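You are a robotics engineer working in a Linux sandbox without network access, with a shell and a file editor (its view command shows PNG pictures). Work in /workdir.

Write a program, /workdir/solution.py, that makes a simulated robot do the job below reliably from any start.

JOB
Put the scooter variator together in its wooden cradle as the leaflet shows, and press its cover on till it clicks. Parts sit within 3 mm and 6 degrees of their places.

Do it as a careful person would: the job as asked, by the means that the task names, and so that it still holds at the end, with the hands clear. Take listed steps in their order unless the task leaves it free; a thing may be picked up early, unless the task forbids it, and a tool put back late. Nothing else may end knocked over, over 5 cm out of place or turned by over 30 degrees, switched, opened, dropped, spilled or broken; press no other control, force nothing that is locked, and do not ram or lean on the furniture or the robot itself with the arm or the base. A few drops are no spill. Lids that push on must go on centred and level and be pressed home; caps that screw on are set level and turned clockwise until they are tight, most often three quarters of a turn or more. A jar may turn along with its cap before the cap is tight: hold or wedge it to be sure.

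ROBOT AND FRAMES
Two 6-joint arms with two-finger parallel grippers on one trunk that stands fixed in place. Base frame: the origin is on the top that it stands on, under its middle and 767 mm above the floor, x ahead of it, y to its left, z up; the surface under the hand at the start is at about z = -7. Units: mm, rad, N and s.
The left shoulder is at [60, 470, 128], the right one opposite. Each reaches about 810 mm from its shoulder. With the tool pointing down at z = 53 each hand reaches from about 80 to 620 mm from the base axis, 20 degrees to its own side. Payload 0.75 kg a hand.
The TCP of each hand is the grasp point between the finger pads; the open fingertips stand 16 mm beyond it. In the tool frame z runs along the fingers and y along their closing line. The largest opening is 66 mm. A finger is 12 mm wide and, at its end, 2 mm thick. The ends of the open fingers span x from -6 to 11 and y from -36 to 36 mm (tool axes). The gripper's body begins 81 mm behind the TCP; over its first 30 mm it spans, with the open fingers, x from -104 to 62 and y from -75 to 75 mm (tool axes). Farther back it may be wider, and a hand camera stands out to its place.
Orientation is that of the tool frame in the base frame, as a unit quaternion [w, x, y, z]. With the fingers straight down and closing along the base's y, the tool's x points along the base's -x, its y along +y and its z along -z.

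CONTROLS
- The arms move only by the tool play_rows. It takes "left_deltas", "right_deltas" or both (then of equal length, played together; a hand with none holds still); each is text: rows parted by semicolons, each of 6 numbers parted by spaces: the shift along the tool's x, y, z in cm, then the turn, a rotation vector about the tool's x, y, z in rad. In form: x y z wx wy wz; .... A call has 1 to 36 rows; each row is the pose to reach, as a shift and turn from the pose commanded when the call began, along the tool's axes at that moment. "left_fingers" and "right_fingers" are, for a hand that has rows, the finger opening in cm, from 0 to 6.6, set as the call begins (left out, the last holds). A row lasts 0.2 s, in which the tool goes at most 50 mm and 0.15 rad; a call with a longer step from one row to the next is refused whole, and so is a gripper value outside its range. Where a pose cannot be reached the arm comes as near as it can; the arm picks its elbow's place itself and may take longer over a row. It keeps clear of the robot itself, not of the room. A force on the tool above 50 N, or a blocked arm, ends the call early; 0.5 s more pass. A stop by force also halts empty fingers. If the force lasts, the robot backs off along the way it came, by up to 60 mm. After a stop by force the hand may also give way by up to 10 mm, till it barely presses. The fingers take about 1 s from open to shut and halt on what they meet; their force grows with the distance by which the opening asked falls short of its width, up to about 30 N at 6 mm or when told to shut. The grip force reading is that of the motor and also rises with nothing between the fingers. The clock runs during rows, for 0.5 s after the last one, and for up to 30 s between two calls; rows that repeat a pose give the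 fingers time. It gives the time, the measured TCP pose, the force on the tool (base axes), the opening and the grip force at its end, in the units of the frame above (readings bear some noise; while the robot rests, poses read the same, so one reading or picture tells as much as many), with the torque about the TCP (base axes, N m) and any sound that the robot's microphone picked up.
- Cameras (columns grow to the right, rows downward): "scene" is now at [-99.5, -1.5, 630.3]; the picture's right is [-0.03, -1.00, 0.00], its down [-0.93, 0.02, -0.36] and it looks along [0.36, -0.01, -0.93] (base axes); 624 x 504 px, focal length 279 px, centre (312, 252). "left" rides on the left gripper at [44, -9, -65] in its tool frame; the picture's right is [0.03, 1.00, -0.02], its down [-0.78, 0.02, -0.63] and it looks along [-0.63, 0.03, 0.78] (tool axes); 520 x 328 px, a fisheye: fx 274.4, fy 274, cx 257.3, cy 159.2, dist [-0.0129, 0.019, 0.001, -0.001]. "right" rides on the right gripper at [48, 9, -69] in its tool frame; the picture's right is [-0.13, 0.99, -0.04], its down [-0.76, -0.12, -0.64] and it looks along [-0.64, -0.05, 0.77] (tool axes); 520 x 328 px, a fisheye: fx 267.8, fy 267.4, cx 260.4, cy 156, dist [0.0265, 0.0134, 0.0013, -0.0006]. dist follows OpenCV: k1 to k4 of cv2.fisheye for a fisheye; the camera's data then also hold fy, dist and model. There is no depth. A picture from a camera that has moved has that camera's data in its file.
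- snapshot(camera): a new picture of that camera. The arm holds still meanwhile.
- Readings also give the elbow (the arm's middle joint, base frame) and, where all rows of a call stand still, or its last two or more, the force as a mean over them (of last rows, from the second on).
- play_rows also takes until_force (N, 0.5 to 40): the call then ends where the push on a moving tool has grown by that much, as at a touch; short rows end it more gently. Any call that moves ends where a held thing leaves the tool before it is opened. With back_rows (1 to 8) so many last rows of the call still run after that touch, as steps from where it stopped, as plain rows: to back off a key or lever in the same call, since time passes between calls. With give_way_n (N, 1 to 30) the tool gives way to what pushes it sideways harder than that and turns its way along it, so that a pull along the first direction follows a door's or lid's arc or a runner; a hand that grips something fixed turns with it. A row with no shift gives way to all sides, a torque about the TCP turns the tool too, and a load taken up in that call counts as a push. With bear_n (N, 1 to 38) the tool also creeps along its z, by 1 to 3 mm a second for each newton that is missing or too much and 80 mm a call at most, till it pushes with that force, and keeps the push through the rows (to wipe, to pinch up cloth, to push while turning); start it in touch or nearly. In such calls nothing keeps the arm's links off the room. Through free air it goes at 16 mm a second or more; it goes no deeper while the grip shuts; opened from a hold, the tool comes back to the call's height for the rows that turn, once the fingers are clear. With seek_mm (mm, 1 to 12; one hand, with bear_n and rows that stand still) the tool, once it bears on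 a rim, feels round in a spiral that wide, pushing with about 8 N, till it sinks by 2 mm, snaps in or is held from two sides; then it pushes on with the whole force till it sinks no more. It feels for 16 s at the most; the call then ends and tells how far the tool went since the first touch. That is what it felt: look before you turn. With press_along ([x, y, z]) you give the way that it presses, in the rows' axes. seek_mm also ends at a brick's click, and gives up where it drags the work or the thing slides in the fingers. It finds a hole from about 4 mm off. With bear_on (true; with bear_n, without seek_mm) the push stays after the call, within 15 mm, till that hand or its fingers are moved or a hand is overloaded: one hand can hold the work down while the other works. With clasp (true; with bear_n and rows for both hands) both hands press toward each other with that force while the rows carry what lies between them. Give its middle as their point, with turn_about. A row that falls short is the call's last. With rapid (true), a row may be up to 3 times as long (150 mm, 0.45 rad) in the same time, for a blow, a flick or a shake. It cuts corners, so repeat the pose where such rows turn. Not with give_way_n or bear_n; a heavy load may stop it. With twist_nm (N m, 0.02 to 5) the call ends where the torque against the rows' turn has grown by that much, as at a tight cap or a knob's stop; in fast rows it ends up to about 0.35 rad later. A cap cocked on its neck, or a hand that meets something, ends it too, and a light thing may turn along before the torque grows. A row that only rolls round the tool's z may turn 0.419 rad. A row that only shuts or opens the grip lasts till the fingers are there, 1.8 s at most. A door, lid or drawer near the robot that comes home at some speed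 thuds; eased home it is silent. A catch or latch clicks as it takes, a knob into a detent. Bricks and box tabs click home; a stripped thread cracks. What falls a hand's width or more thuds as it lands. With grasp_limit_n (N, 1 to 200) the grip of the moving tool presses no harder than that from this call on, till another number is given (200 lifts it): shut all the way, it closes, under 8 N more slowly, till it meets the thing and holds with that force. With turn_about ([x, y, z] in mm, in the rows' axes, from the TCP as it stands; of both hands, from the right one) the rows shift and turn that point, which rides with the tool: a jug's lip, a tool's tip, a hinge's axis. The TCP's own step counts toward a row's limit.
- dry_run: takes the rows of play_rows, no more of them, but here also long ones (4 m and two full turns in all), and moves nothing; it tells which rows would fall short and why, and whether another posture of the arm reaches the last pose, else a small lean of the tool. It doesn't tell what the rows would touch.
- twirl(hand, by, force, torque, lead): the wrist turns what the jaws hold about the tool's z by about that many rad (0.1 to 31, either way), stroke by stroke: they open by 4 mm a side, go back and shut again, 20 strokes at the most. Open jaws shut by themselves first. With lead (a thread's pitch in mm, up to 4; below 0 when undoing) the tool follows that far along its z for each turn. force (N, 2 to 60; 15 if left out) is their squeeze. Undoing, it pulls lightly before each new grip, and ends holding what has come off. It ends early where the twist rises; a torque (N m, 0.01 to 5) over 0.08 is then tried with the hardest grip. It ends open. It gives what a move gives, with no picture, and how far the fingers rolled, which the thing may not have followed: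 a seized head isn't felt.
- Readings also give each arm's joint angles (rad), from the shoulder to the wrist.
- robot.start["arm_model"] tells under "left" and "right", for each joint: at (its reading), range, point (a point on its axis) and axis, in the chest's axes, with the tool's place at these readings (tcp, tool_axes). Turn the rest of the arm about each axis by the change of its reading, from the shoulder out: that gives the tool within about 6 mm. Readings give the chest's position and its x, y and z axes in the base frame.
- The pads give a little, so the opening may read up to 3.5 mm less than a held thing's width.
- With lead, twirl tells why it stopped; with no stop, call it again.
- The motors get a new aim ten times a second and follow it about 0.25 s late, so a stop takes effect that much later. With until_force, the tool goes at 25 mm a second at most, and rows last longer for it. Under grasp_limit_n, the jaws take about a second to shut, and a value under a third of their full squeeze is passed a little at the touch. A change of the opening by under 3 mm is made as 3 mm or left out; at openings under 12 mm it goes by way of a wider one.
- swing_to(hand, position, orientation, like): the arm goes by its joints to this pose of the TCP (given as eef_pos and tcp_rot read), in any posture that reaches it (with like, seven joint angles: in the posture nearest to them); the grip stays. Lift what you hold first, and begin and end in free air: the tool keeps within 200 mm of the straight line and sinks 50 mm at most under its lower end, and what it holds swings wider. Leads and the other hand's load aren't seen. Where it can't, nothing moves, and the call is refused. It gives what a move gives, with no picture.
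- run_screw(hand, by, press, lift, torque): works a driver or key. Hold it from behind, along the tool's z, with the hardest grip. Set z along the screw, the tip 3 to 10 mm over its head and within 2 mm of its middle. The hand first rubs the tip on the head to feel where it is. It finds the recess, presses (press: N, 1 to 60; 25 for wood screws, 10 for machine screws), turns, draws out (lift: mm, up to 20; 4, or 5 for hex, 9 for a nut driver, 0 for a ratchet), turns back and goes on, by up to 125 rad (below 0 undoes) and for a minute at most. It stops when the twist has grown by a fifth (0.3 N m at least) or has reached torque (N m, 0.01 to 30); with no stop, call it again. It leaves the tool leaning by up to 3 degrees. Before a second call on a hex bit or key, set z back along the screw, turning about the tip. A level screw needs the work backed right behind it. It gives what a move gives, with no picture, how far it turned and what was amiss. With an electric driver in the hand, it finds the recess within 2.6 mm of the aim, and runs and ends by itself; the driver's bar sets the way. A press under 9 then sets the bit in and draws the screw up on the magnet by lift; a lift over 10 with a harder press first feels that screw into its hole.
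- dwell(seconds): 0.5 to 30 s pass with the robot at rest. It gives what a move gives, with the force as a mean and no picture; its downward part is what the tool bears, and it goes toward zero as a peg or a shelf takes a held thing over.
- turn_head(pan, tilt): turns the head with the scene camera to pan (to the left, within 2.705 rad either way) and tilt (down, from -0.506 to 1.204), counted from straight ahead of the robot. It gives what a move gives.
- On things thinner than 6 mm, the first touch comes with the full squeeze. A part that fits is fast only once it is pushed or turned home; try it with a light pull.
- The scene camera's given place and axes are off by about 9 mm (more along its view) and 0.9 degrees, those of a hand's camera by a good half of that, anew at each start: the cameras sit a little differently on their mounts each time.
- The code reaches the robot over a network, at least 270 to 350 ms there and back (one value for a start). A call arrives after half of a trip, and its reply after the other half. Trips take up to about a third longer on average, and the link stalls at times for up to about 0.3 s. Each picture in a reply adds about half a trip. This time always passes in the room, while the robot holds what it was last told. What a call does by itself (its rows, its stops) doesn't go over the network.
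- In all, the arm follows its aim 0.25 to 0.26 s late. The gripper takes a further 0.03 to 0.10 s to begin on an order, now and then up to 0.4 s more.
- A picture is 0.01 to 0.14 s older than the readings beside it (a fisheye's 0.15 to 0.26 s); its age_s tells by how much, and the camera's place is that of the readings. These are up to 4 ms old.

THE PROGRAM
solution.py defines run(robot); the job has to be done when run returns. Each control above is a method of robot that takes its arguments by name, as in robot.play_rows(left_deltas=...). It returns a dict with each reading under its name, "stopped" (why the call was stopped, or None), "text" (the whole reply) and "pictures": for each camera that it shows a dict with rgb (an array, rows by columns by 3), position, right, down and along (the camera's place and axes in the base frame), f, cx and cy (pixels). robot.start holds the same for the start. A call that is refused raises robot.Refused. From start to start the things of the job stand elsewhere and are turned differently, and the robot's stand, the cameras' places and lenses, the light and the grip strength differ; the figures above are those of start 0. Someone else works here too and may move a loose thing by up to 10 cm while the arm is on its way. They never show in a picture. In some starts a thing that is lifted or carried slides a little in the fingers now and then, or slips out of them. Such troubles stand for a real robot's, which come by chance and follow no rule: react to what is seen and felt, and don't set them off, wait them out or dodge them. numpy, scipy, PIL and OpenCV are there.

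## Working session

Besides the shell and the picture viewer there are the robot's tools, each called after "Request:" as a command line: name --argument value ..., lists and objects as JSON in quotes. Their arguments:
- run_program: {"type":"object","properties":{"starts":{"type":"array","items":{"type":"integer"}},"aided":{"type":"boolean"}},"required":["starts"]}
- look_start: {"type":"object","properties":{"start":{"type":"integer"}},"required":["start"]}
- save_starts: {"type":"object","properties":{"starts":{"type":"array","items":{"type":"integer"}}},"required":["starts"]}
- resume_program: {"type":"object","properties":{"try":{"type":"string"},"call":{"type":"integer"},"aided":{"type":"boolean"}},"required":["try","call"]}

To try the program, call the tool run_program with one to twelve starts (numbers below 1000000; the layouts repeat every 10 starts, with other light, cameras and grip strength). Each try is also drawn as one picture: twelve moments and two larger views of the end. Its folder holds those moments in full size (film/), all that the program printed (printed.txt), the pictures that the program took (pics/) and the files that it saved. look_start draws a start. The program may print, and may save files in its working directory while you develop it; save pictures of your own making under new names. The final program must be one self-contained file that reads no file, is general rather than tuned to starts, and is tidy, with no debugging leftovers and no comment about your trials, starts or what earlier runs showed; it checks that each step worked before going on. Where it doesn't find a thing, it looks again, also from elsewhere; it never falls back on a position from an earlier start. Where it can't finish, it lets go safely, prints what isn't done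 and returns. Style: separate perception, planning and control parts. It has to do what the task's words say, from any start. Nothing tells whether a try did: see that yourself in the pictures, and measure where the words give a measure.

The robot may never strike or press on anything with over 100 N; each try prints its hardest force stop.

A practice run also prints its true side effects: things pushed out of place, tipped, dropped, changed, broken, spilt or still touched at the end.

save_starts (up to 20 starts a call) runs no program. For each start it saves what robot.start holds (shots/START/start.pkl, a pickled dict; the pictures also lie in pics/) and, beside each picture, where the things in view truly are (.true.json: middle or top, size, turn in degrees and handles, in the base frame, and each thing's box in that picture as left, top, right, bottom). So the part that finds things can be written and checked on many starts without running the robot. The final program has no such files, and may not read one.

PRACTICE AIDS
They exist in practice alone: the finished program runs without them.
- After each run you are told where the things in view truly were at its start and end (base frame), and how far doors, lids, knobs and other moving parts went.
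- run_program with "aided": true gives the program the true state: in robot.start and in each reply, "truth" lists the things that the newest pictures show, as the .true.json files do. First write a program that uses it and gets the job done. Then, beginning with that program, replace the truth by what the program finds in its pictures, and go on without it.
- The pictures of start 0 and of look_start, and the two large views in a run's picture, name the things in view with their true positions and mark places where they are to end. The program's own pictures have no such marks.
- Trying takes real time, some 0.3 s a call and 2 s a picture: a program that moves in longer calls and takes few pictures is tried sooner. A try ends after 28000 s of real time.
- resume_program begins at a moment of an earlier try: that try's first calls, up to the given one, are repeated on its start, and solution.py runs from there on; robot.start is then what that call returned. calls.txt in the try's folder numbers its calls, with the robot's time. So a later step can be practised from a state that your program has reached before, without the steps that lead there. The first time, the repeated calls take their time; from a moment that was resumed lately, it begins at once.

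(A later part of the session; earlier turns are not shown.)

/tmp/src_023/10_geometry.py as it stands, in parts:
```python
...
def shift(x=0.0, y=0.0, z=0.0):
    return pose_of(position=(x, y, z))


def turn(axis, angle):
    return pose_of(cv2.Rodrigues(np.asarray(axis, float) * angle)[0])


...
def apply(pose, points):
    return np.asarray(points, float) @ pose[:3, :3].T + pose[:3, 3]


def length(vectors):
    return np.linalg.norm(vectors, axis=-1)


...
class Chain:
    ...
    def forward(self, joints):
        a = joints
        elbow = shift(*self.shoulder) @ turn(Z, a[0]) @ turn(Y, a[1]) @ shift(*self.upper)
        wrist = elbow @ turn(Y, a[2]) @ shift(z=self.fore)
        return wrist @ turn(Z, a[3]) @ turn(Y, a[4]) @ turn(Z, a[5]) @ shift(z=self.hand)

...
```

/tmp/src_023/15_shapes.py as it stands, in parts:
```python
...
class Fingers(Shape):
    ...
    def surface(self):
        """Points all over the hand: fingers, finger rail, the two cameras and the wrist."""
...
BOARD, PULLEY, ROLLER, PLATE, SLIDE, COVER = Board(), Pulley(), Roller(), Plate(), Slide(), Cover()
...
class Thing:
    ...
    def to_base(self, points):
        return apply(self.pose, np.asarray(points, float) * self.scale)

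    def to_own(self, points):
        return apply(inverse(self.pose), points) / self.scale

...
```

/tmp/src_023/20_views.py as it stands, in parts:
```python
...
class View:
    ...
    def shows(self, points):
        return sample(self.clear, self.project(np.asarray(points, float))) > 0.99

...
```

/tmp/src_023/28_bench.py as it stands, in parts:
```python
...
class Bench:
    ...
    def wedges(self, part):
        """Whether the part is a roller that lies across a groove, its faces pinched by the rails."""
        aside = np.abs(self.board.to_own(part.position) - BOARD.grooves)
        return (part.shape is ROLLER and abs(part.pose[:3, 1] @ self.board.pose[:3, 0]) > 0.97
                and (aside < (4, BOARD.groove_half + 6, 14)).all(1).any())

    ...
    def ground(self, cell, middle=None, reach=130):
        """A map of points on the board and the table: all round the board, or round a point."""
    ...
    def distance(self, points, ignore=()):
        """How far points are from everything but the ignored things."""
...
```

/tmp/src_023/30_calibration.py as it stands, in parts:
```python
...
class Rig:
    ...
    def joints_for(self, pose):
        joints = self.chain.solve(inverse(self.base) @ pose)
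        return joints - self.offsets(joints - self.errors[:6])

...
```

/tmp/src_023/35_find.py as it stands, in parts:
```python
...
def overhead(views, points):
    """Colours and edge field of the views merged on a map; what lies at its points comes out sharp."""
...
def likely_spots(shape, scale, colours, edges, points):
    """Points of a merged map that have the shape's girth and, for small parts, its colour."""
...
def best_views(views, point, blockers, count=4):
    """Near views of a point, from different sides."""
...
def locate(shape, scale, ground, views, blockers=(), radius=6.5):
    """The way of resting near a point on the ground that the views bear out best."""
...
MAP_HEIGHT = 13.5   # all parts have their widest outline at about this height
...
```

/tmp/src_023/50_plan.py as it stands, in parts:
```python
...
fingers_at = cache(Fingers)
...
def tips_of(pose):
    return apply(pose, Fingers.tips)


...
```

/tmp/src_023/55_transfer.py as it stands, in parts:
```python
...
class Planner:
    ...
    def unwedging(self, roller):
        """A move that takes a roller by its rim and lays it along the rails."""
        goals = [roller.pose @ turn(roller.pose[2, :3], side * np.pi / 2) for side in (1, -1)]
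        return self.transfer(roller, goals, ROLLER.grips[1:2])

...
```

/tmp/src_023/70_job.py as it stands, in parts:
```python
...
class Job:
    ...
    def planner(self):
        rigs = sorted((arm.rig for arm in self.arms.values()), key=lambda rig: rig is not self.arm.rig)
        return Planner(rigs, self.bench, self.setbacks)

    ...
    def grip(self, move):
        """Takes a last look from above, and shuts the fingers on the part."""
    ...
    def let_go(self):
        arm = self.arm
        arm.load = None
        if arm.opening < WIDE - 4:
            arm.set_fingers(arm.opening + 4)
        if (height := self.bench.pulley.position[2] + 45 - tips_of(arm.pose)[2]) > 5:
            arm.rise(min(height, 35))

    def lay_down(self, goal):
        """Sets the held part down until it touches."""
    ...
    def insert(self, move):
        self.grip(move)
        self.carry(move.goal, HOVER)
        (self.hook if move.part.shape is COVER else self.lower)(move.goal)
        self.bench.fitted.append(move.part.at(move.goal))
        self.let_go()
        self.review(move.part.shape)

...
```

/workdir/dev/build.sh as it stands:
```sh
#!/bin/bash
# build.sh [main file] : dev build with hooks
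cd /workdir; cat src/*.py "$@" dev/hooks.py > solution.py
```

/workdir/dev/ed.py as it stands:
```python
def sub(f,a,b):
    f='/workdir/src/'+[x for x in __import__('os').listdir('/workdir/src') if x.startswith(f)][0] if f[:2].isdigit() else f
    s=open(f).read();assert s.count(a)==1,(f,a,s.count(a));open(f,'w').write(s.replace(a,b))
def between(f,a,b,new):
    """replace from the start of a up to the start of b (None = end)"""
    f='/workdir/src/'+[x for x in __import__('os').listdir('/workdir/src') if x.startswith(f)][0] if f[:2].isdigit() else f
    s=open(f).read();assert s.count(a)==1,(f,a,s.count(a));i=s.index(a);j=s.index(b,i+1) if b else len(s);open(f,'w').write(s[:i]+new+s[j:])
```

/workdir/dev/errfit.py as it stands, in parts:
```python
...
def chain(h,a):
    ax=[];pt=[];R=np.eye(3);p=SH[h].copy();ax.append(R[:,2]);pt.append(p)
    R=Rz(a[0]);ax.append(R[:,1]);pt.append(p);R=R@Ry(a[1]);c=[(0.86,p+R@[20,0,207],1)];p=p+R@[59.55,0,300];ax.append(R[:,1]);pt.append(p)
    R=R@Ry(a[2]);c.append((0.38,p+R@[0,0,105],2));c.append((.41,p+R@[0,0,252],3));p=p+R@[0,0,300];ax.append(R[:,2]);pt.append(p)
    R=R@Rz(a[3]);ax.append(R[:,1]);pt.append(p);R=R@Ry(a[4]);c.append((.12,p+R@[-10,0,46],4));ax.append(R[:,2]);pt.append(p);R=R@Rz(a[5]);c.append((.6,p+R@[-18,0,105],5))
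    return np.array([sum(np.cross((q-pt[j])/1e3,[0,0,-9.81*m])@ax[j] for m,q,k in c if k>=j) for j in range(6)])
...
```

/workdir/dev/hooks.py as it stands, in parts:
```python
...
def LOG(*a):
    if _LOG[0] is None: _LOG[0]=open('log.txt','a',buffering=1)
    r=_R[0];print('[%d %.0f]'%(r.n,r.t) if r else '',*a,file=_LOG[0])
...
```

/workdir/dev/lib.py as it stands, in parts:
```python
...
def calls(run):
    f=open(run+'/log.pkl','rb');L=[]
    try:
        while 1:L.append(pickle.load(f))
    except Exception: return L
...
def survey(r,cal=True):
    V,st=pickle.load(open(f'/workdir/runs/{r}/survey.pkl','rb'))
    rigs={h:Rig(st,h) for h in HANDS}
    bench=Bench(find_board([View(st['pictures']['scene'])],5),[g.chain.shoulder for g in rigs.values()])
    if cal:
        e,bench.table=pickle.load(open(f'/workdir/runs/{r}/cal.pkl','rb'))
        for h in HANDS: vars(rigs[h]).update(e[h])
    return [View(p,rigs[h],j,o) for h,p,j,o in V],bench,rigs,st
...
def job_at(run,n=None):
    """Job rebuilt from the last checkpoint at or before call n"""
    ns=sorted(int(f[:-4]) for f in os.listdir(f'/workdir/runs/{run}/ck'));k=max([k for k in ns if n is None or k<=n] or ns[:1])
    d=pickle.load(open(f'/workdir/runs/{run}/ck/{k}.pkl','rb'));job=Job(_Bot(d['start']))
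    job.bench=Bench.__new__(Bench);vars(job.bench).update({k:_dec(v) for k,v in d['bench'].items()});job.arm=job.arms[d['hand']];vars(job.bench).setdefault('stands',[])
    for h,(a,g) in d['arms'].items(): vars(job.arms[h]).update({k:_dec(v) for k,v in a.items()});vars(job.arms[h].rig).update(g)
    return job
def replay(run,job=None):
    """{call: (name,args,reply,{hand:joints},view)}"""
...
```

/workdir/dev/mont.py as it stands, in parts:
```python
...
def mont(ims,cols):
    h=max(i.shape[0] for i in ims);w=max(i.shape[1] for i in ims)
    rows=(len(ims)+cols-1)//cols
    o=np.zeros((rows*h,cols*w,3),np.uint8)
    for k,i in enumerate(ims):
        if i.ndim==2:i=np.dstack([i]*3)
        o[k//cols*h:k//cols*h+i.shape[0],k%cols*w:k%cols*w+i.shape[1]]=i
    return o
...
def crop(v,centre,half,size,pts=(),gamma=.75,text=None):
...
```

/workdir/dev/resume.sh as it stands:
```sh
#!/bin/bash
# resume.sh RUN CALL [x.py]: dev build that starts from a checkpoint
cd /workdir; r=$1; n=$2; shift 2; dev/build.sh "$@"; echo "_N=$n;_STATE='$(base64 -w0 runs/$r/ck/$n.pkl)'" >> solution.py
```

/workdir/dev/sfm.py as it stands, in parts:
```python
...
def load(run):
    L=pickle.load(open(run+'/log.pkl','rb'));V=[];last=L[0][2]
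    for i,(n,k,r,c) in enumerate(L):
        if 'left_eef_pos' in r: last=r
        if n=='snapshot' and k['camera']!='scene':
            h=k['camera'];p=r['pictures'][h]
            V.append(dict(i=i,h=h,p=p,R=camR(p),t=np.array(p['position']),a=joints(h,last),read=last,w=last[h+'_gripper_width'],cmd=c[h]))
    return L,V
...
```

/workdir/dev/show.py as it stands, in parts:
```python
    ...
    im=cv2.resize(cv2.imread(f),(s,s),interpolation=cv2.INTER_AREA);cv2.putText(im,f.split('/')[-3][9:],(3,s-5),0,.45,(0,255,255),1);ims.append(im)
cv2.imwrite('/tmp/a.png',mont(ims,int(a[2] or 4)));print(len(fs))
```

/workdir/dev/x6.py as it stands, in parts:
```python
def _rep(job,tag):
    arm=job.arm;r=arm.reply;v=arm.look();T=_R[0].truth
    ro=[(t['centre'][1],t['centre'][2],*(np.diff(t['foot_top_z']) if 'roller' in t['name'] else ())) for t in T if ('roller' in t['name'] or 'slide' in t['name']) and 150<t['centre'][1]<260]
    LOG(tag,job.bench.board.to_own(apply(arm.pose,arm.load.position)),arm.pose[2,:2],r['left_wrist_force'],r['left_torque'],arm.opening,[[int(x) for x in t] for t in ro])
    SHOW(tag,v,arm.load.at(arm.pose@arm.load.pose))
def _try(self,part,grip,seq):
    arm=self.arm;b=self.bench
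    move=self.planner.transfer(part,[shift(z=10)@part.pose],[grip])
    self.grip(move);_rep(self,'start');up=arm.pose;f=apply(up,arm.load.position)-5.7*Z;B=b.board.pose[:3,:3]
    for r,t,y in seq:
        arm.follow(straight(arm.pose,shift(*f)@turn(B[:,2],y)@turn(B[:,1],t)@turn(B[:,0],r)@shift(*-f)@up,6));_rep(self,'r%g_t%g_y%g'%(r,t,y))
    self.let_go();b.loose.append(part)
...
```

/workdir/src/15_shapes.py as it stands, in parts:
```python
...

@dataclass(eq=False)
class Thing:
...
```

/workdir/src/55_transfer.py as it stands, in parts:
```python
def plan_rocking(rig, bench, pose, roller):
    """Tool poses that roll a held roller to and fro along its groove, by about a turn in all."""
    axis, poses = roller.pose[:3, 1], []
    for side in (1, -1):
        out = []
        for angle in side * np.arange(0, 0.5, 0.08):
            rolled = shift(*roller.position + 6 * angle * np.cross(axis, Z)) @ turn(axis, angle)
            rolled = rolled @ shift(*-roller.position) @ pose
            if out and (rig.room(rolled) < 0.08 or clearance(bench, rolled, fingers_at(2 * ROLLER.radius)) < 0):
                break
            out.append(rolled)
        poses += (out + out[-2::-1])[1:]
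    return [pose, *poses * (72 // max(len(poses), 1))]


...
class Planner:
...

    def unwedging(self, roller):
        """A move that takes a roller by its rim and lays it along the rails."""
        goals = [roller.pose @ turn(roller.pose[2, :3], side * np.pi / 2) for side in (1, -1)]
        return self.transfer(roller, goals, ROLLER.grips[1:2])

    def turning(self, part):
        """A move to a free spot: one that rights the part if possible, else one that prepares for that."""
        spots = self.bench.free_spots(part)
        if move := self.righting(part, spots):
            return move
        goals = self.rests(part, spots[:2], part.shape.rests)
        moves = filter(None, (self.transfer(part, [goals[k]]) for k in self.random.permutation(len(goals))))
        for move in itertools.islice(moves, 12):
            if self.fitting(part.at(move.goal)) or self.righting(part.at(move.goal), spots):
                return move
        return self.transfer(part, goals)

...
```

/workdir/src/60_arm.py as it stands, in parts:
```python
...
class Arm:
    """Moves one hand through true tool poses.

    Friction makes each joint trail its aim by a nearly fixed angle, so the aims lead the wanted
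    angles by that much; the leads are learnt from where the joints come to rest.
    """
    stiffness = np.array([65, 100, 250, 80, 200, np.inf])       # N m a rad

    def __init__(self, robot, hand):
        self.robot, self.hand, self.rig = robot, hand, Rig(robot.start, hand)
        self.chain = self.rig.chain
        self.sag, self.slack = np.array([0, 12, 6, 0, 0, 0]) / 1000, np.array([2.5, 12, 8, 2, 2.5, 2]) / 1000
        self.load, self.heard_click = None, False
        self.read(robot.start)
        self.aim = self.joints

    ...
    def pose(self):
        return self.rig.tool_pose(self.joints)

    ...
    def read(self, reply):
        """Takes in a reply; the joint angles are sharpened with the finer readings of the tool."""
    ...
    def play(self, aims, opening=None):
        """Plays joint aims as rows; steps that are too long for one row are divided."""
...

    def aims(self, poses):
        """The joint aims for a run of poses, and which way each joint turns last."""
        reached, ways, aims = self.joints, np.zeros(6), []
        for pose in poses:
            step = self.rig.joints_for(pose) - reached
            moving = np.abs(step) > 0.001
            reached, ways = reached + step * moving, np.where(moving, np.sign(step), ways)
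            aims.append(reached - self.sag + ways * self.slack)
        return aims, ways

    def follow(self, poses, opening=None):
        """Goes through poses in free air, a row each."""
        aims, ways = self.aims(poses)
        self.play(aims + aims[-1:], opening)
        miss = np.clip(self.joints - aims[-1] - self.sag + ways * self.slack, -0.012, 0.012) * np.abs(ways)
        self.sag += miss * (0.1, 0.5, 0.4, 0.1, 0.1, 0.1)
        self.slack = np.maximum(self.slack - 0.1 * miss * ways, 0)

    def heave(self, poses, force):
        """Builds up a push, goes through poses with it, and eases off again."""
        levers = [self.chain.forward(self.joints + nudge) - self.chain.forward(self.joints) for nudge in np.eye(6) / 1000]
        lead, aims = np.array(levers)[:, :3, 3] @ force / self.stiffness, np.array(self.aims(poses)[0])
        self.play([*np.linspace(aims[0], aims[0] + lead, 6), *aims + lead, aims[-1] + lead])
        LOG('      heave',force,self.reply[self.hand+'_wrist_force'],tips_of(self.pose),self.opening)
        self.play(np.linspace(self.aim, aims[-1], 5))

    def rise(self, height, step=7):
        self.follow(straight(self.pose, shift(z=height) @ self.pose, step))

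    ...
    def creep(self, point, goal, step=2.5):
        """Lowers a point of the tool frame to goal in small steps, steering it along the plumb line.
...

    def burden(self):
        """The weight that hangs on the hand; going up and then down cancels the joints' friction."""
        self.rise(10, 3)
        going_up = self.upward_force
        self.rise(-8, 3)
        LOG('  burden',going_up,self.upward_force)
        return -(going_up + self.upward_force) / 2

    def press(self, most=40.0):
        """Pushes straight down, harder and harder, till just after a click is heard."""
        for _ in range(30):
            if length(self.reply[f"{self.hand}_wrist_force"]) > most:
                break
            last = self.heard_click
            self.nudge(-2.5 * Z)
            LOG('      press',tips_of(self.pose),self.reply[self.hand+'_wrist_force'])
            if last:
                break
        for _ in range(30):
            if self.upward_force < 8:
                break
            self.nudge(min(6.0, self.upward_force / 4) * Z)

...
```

```bash
cd /workdir && python3 - <<'E'
import sys;sys.path.insert(0,'dev')
from ed import *
between('dev/x6.py','def _try',None,'''def _try(self,part,mode):
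    arm=self.arm;b=self.bench
    move=self.planner.unwedging(part);move.grasp=shift(z=-2)@move.grasp
    self.grip(move);_rep(self,'start');arm.rise(8,3);_rep(self,'hang');up=arm.pose;f=apply(up,arm.load.position)-5.7*Z;B=b.board.pose[:3,:3];r0=0
    for r in (.3,-.3,.3,-.3,.3,-.3):
        if mode: arm.follow([shift(*f)@turn(B[:,0],a)@shift(*-f)@up for a in np.linspace(r0,r,int(abs(r-r0)/.005))]);r0=r
        else: arm.read(self.robot.dwell(seconds=30))
        _rep(self,'r%g'%r)
        if not mode and arm.upward_force>-7: break
    arm.rise(8,3);_rep(self,'lifted')
    if arm.upward_force>-9.5: return self.lay_down(move.goal)
    arm.creep(arm.load.position,part.position);_rep(self,'down');self.let_go();b.loose.append(part)
def _asm(self):
    for mode,part in enumerate([p for p in self.bench.loose if self.bench.wedges(p)]):
        try: _try(self,part,mode)
        except Setback as e: LOG('SETBACK',e);self.let_go();self.bench.loose.append(part)
Job.assemble=_asm
''')
E
dev/resume.sh 023_start77 199 dev/x6.py
```

```text
(no output)
```

Request:
resume_program --try "023_start77" --call 199 --aided true

```text
start 77: the program ran to its end; ended at 717 s after 93 calls; force stops 0; side effects: none; picture: runs/033_start77/film.png
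truly, at the start (base frame, mm): yellow roller middle [203.0, 176.0, 13.0], turned 96.0 degrees; yellow roller middle [347.0, 271.0, 13.0], turned 113.0 degrees; yellow roller middle [209.0, 127.0, 13.0], turned -175.0 degrees; yellow roller middle [158.0, 254.0, 13.0], turned 146.0 degrees; yellow roller middle [261.0, 183.0, 13.0], turned 98.0 degrees; yellow roller middle [267.0, 134.0, 13.0], turned 4.0 degrees; ramp plate middle [252.0, -115.0, 20.0], turned -98.0 degrees; slide piece middle [363.0, 322.0, 0.0], turned -46.0 degrees; slide piece middle [233.0, 239.0, 12.0], turned 162.0 degrees; slide piece middle [197.0, 223.0, 12.0], turned -173.0 degrees; variator cover middle [355.0, -181.0, 19.0], turned -77.0 degrees; variator pulley middle [281.0, 19.0, 26.0], turned -83.0 degrees; blue parts board middle [281.0, 19.0, 6.0], turned -83.0 degrees; variator leaflet middle [508.0, 39.0, 125.0], turned -82.0 degrees; rag middle [306.0, -417.0, 11.0], its own corners [[300.0, -406.0, 3.0], [334.0, -428.0, -6.0], [463.0, -383.0, -6.0], [233.0, -344.0, -1.0]], 45% lying open
truly, at the end (base frame, mm): yellow roller middle [201.0, 174.0, 13.0], turned 7.0 degrees; yellow roller middle [255.0, 33.0, 27.0], turned 158.0 degrees; yellow roller middle [281.0, -1.0, 27.0], turned -82.0 degrees; yellow roller middle [258.0, 184.0, 13.0], turned 7.0 degrees; ramp plate middle [250.0, -112.0, 20.0], turned -97.0 degrees; slide piece middle [229.0, 242.0, 12.0], turned 162.0 degrees; slide piece middle [194.0, 226.0, 12.0], turned -173.0 degrees; variator cover middle [353.0, -177.0, 19.0], turned -77.0 degrees; rag middle [306.0, -417.0, 11.0], its own corners [[300.0, -406.0, 3.0], [334.0, -428.0, -6.0], [463.0, -383.0, -6.0], [233.0, -344.0, -1.0]], 45% lying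 open
The variator is together, and its cover has clicked.
```

```bash
cd /workdir && grep -v -e creep -e clear -e hover runs/033_start77/log.txt | tr -s ' ' | cut -c1-170
```

```text
[209 368] grip -1.3 [ 0.72 -0.11 1.03 0.18 -0.03 0.23]
[210 368] start [ -0.13 162.91 10.22] [-0. -0.] [0.4, -0.3, 3.9] [-0.05, 0.05, 0.06] 16.3 [[176, 13, 19], [183, 13, 19], [239, 12], [223, 12]]
[212 371] hang [ -2.11 164.41 12.61] [0.01 0.01] [2.1, -5.2, -14.9] [-0.18, -0.23, 0.07] 16.3 [[176, 15, 20], [183, 15, 20], [240, 14], [224, 14]]
[214 402] r0.3 [ -2.4 164.92 12.64] [0.01 0.01] [2.2, -3.4, -13.4] [-0.15, -0.13, 0.16] 16.3 [[177, 15, 20], [184, 15, 19], [240, 14], [224, 14]]
[216 433] r-0.3 [ -2.33 164.92 12.71] [0.01 0.01] [3.4, -3.1, -14.3] [-0.17, -0.1, 0.19] 16.3 [[177, 14, 20], [184, 15, 19], [240, 13], [224, 13]]
[218 465] r0.3 [ -2.22 164.99 12.77] [0.01 0.01] [1.7, -3.2, -13.1] [-0.13, -0.11, 0.15] 16.3 [[177, 13, 19], [184, 16, 19], [240, 12], [224, 12]]
[220 496] r-0.3 [ -1.04 162.91 18.22] [ 0. -0.] [1.0, -0.5, -5.3] [-0.14, -0.05, 0.03] 16.3 [[177, 13, 19], [182, 21, 20], [240, 12], [224, 12]]
[222 498] lifted [ -0.45 161.8 29.52] [ 0. -0.01] [0.0, -0.2, -4.4] [-0.13, -0.1, -0.03] 16.3 [[177, 13, 19], [181, 32, 19], [240, 12], [224, 12]]
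[233 515] !! play_rows stopped in row 3 (left hand): the held thing left the tool; the commanded pose is now the measured one ['stopped in row 3 (left hand): the held thi
[234 516] SETBACK the left arm stopped: stopped in row 3 (left hand): the held thing left the tool; the commanded pose is now the measured one
[245 532] grip -1.3 [ 0.63 0.12 0.68 -0.08 0.28 0.19]
[246 532] start [-59.47 164.61 9.87] [ 0. -0.] [-0.5, 0.1, 3.7] [0.11, -0.06, -0.02] 16.3 [[177, 13, 19], [182, 13, 23], [240, 12], [225, 12]]
[248 534] hang [-59.66 165.98 13.11] [0.01 0. ] [2.3, -4.3, -14.1] [-0.13, -0.22, 0.04] 16.3 [[178, 17, 19], [183, 17, 23], [242, 16], [226, 15]]
[251 549] r0.3 [-59.29 164.53 11. ] [0.01 0.3 ] [-1.8, 4.7, -7.5] [-0.18, -0.12, 0.09] 16.2 [[177, 14, 22], [184, 14, 23], [242, 12], [226, 12]]
[256 577] r-0.3 [-59.88 169.29 11.58] [ 0.01 -0.28] [4.1, -8.1, -11.3] [0.24, 0.09, -0.06] 16.3 [[181, 14, 20], [184, 13, 23], [242, 12], [227, 12]]
[261 605] r0.3 [-60.36 164.35 12.7 ] [0.01 0.3 ] [-2.6, 7.0, -6.0] [-0.22, -0.06, 0.09] 16.2 [[177, 15, 22], [184, 13, 23], [242, 12], [227, 12]]
[266 634] r-0.3 [-58.57 164.97 18.44] [-0. -0.31] [3.3, -6.5, -2.6] [0.14, 0.1, -0.08] 16.2 [[177, 21, 21], [184, 13, 23], [242, 12], [226, 12]]
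[271 662] r0.3 [-59.21 162.96 14.06] [0. 0.3] [-2.9, 5.2, -0.1] [-0.17, -0.07, 0.02] 16.2 [[176, 17, 23], [184, 13, 23], [242, 12], [226, 12]]
[276 690] r-0.3 [-59.63 166.91 15.07] [ 0. -0.3] [3.3, -5.6, -2.3] [0.15, 0.09, -0.07] 16.2 [[179, 18, 21], [184, 13, 23], [242, 12], [226, 12]]
[278 692] lifted [-59.36 166.87 24.23] [ 0. -0.3] [0.4, -0.4, -5.2] [-0.13, -0.11, 0.1] 16.2 [[179, 27, 20], [184, 13, 23], [242, 12], [226, 12]]
[292 717] end; cpu 1
```

```bash
cd /workdir && python3 - <<'E'
import sys;sys.path.insert(0,'dev')
from ed import *
sub('60','    stiffness = np.array([65, 100, 250, 80, 200, np.inf])       # N m a rad\n','')
between('60','    def aims(self','        self.play(aims + aims[-1:]','''    def follow(self, poses, opening=None):
        """Goes through poses in free air, a row each."""
        reached, ways, aims = self.joints, np.zeros(6), []
        for pose in poses:
            step = self.rig.joints_for(pose) - reached
            moving = np.abs(step) > 0.001
            reached, ways = reached + step * moving, np.where(moving, np.sign(step), ways)
            aims.append(reached - self.sag + ways * self.slack)
''')
between('60','    def heave','    def rise','')
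between('60','    def burden','    def press','''    def draw(self, unladen):
        """Pulls lightly upward till nothing holds the load back; unladen is the force read on a free rise."""
        for _ in range(4):
            self.rise(9, 3)
            LOG('  burden',unladen,self.upward_force,tips_of(self.pose))
            if self.upward_force > unladen - 3.5:
                return True
            for _ in range(20):
                self.read(self.robot.dwell(seconds=10))
                LOG('      dwell',self.upward_force,tips_of(self.pose),self.opening)
                if self.upward_force > unladen - 3.5:
                    break
        return False

''')
between('55','def plan_rocking','@dataclass','')
between('55','    def unwedging','    def turning','')
E
grep -h burden runs/02[13]*/log.txt | cut -c1-60 | tr '\n' ';'; echo; grep -v -e creep -e cand -e CHECK -e track -e 'seen.*True' runs/023_start73/log.txt | awk -F'[][ ]' '$2>395' | tr -s ' ' | cut -c1-175 | head -120
```

```text
[247 410]   burden -5.3 3.1;[248 439]   burden -4.3 3.7;[251 430]   burden -4.5 3.4;[247 426]   burden -5.8 3.2;[246 435]   burden -5.2 3.3;
[406 712] down left 0.3 r 38.06 a 1.3 z 3.66 yaw 0.3 tilt 0.2
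[415 727] review 9 truth (r40.2 a120 z4 y120 t0) (r39.1 a-120 z4 y-118 t0) pyaw -87.0
[479 866] seen r 37.78 a 0.9 z 8.80 yaw -178.6 tilt 1.8 0.48 False
[479 866] review 9 truth (r40.2 a120 z4 y120 t0) (r39.1 a-120 z4 y-118 t0) pyaw -87.0
[543 1004] seen r 37.42 a 119.6 z 8.31 yaw -238.8 tilt 29.4 0.58 False
[543 1004] review 9 truth (r40.2 a120 z4 y120 t0) (r39.1 a-120 z4 y-118 t0) pyaw -87.0
[543 1004] insert slide piece [-38.06 0.99 40.31] left yaw -176 pitch 16 room 0.79 -> yaw -57 pitch -13 room 0.68 w 15.4/24.4
[546 1019] hover [-4.69 0.57 -2.67 -0.36 0.03 0.65] 0.48
[554 1029] grip -1.2 [-0.37 -0.7 0.9 -0.06 0.12 -0.18]
[557 1035] held [ 0.27 -0.31 0.14] [-0.24 -1.84 0.72] 0.23 pulley [0.09 0.02] -0.58 0.71
[557 1035] SETBACK the slide piece has shifted in the fingers
[572 1063] seen r 39.50 a -5.0 z 15.13 yaw -143.1 tilt 70.4 0.41 False
[572 1063] review 8 truth (r39.4 a121 z4 y120 t0) pyaw -88.0
[579 1094] looked round; missing 1
[586 1119] examined [-103.62 -42.64 6.35] [ 1. 0.01 -0.02] 0.64
[586 1119] turn slide piece [-103.62 -42.64 6.35] right yaw -14 pitch 32 room 0.62 -> yaw 0 pitch -49 room 0.61 w 15.4/24.4 [ -66.99 -224.89 7.24] [0.17 0. 0.98]
[589 1131] hover [ 0.03 -0.19 -0.54 1.08 0.01 -0.03] 0.70
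[596 1140] grip -1.5 [-0.17 -0.66 -0.19 -0.09 0.01 0.25]
[614 1172] examined [ -68.36 -222.92 8.05] [-0.01 0. 1. ] 0.74
[614 1172] insert slide piece [ -68.36 -222.92 8.05] right yaw -0 pitch -8 room 0.63 -> yaw 5 pitch -7 room 0.59 w 15.4/24.4
[616 1177] hover [ 0.04 -0.27 -0.14 -0.01 0. 0.53] 0.84
[624 1187] grip -1.2 [ 0.36 -0.26 1.01 0.03 0.2 0.15]
[627 1192] held [ 0.14 -0.04 0.14] [-0.87 1.56 -0.17] 0.68 pulley [-0.52 0.85] 2.76 0.81
[633 1199] down left 13.8 r 37.00 a 120.6 z 16.61 yaw -236.9 tilt 0.4
[636 1201] held [-0.11 0. 0.03] [-0.28 -0.62 -0.07] 0.66 pulley [-0.05 0.83] 2.21 0.80
[648 1214] down left -0.1 r 37.23 a 120.8 z 3.24 yaw -238.0 tilt 0.5
[657 1230] review 9 truth (r39.4 a120 z4 y121 t0) (r38.2 a-120 z4 y-119 t0) pyaw -84.0
[721 1372] review 9 truth (r39.4 a120 z4 y121 t0) (r38.2 a-120 z4 y-119 t0) pyaw -84.0
[785 1513] examined [-145.25 250.47 -3.91] [ 1. -0.01 -0.01] 0.55
[785 1513] turn slide piece [-145.25 250.47 -3.91] left yaw 45 pitch 40 room 0.42 -> yaw -150 pitch -47 room 0.77 w 15.4/24.4 [-86.05 62.15 7.23] [ 0.07 -0. 1. ]
[787 1519] hover [-0.07 -0.54 -0.79 1.06 -0.01 -0.01] 0.58
[789 1522] !! play_rows None ["left hand out of reach, approached as far as the arm can: row 1 (row 1: the arm would meet the robot's body; short by 4.0 mm and 0.0 rad)"]
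[790 1523] SETBACK the left arm stopped: a pose was out of reach
[798 1537] review 9 truth (r39.4 a120 z4 y121 t0) (r38.2 a-120 z4 y-119 t0) pyaw -84.0
[804 1560] looked round; missing 0
[810 1574] examined [-145.3 250.46 -4.52] [ 1. -0.01 -0.01] 0.54
[810 1574] turn slide piece [-145.3 250.46 -4.52] left yaw 45 pitch 40 room 0.42 -> yaw -150 pitch -47 room 0.77 w 15.4/24.4 [-81.27 66.93 7.23] [ 0.07 -0. 1. ]
[813 1586] hover [-0.05 -0.62 -0.68 1.06 -0.01 -0.01] 0.66
[814 1587] !! play_rows None ["left hand out of reach, approached as far as the arm can: row 2 (row 2: the arm would meet the robot's body; short by 3.0 mm and 0.0 rad)"]
[815 1588] SETBACK the left arm stopped: a pose was out of reach
[823 1603] review 9 truth (r39.4 a120 z4 y121 t0) (r38.2 a-120 z4 y-119 t0) pyaw -84.0
[829 1626] looked round; missing 0
[835 1640] examined [-145.25 250.42 -4.54] [ 1. 0. -0.01] 0.55
[835 1640] turn slide piece [-145.25 250.42 -4.54] left yaw 45 pitch 40 room 0.41 -> yaw -150 pitch -47 room 0.77 w 15.4/24.4 [-86.05 62.15 7.23] [0.07 0. 1. ]
[838 1651] hover [-0.03 -0.47 -1.02 -0.42 -0. 0. ] 0.56
[839 1653] !! play_rows None ["left hand out of reach, approached as far as the arm can: row 3 (row 3: the arm would meet the robot's body; short by 4.0 mm and 0.0 rad)"]
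[840 1654] SETBACK the left arm stopped: a pose was out of reach
[848 1669] review 9 truth (r39.4 a120 z4 y121 t0) (r38.2 a-120 z4 y-119 t0) pyaw -84.0
[854 1691] looked round; missing 0
[860 1705] examined [-145.27 250.39 -4.56] [ 1. -0. -0.02] 0.55
[860 1705] turn slide piece [-145.27 250.39 -4.56] left yaw 45 pitch 40 room 0.42 -> yaw -150 pitch -47 room 0.76 w 15.4/24.4 [-86.05 62.15 7.23] [ 0.07 -0. 1. ]
[863 1716] hover [-0.09 -0.41 -0.59 -0.1 0. 0. ] 0.63
[864 1718] !! play_rows None ["left hand out of reach, approached as far as the arm can: row 3 (row 3: the arm would meet the robot's body; short by 4.0 mm and 0.0 rad)"]
[865 1719] SETBACK the left arm stopped: a pose was out of reach
[873 1734] review 9 truth (r39.4 a120 z4 y121 t0) (r38.2 a-120 z4 y-119 t0) pyaw -84.0
[879 1756] looked round; missing 0
[885 1770] examined [-145.17 250.39 -4.29] [ 1. -0.01 -0.01] 0.54
[885 1770] turn slide piece [-145.17 250.39 -4.29] left yaw 45 pitch 40 room 0.42 -> yaw -150 pitch -47 room 0.77 w 15.4/24.4 [-81.27 66.93 7.23] [ 0.07 -0. 1. ]
[888 1782] hover [-0.1 -0.54 -0.66 1.34 -0.01 -0.02] 0.65
[889 1784] !! play_rows None ["left hand out of reach, approached as far as the arm can: row 3 (row 3: the arm would meet the robot's body; short by 3.0 mm and 0.0 rad)"]
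[890 1785] SETBACK the left arm stopped: a pose was out of reach
[898 1800] review 9 truth (r39.4 a120 z4 y121 t0) (r38.2 a-120 z4 y-119 t0) pyaw -84.0
[904 1822] looked round; missing 0
[910 1836] examined [-145.35 250.35 -4.58] [ 1. 0. -0.01] 0.54
[910 1836] turn slide piece [-145.35 250.35 -4.58] left yaw 45 pitch 40 room 0.42 -> yaw -150 pitch -47 room 0.77 w 15.4/24.4 [-81.27 66.93 7.23] [0.07 0. 1. ]
[913 1847] hover [-0.08 -0.49 -0.45 1.03 0. -0.02] 0.65
[914 1849] !! play_rows None ["left hand out of reach, approached as far as the arm can: row 2 (row 2: the arm would meet the robot's body; short by 4.0 mm and 0.0 rad)"]
[915 1850] SETBACK the left arm stopped: a pose was out of reach
[923 1864] seen r 37.66 a 121.1 z 4.60 yaw -236.8 tilt 11.4 0.52 False
[923 1864] review 9 truth (r39.4 a120 z4 y121 t0) (r38.2 a-120 z4 y-119 t0) pyaw -84.0
[923 1864] insert slide piece [-37.67 -2.96 36.75] left yaw -171 pitch -16 room 0.62 -> yaw -54 pitch -5 room 0.57 w 15.4/24.4
[926 1882] hover [-0.18 -0.5 0.04 -0.71 0.06 -3.51] 0.60
[934 1892] grip -1.2 [-0.04 0.11 0.61 0.09 0.23 0.04]
[937 1899] held [1.71 0.07 0.61] [-0.56 10.33 -0.14] 0.72 pulley [0.1 0.42] 0.01 0.69
[951 1915] down left 0.2 r 37.71 a -119.2 z 3.55 yaw -120.0 tilt 1.0
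[960 1930] review 9 truth (r39.4 a120 z4 y120 t0) (r39.4 a-0 z4 y0 t0) pyaw -84.0
[1024 2069] review 9 truth (r39.4 a120 z4 y120 t0) (r39.4 a-0 z4 y0 t0) pyaw -84.0
[1088 2207] review 9 truth (r39.4 a120 z4 y120 t0) (r39.4 a-0 z4 y0 t0) pyaw -84.0
[1152 2345] review 9 truth (r39.4 a120 z4 y120 t0) (r39.4 a-0 z4 y0 t0) pyaw -84.0
[1154 2364] end; cpu 315
```

```bash
cd /workdir && cat > /tmp/t.py <<'E'
from lib import *
run='023_start73';j=job_at(run,0);b=j.bench;R=replay(run,j)
P=b.board.to_base((-145.3,250.4,-4));print(P)
V=[v for n,(a,k,r,q,v) in R.items() if v is not None and n<=60]
ims=[crop(v,P,40,240,text='%s %.0f'%(v.rig.hand,length(v.eye-P))) for v in sorted(V,key=lambda v:length(v.eye-P)) if v.shows(P)][:7]
points=b.ground(1.25)+MAP_HEIGHT*Z;col,ed=overhead(V,points)
sp=likely_spots(SLIDE,b.pulley.scale,col,ed,points);print(len(sp),[(k,round(length(s-P))) for k,s in enumerate(sp) if length(s-P)<20])
print([(*b.board.to_own(s)[:2].round().astype(int).tolist(),) for s in sp if b.distance(s[None])[0]>2][:30])
p=locate(SLIDE,b.pulley.scale,np.r_[P[:2],b.table],best_views(V,P,[]),[]);print(p.match,p.position-P)
for n in (785,787): ims.append(crop(R[n][4],P,40,240,text=str(n)))
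top=np.uint8(np.clip((col/24)**2-16,0,255))[::-1,::-1,::-1]
a=mont(ims,5);o=np.zeros((a.shape[0]+top.shape[0],1200,3),np.uint8);o[:a.shape[0]]=a;o[a.shape[0]:,:top.shape[1]]=top
s=calls('/workdir/runs/'+run)[0][2]['pictures']['scene']['rgb'][...,::-1];o[a.shape[0]:a.shape[0]+388,720:]=cv2.resize(s,(480,388));cv2.imwrite('/tmp/a.png',o)
rig=j.arms['left'].rig
for n in (789,814,839):
    q=R[n][3]['left'];T=rig.chain.forward(q);pts=apply(T,fingers_at(24).surface);d=b.fixtures[0].distance(pts);print(n,q,T[:3,3],d.min(),fingers_at(24).surface[d.argmin()],pts[d.argmin()],T[:3,0],T[:3,2])
E
dev/py /tmp/t.py
```

```text
[120.85 277.35   5.73]
54 [(15, 9)]
[(147, 353), (-34, -299), (171, -352), (-17, -350), (-7, -335), (171, 350), (-10, -315), (-109, -325), (166, 371), (-139, 250), (113, 356), (-67, 123), (108, -36), (-128, -346), (-12, 129), (101, 357), (-67, 194), (108, -75), (8, 189), (108, -14), (-49, 152), (6, 143), (108, 20), (108, 8), (-10, 189), (104, 265), (105, -260)]
0.4887025925222588 [-0.54  0.38 -0.73]
789 [-0.5  -0.15  2.67 -0.77  1.06 -0.74] [127.41 293.78  37.72] 15.756289084986008 [-25.  75. -66.] [120.76 389.62  74.82] [-0.53 -0.55  0.65] [-0.49 -0.43 -0.76]
814 [-0.51 -0.16  2.67 -0.78  1.05 -0.75] [127.18 292.94  37.75] 15.955741292886685 [-25.  75. -95.] [133.75 401.05  97.27] [-0.53 -0.55  0.64] [-0.48 -0.43 -0.76]
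839 [-0.51 -0.16  2.68 -0.78  1.05 -0.73] [127.1  293.11  37.82] 16.023530811547133 [-25.  75. -66.] [120.69 389.24  74.21] [-0.54 -0.54  0.64] [-0.48 -0.43 -0.76]
```

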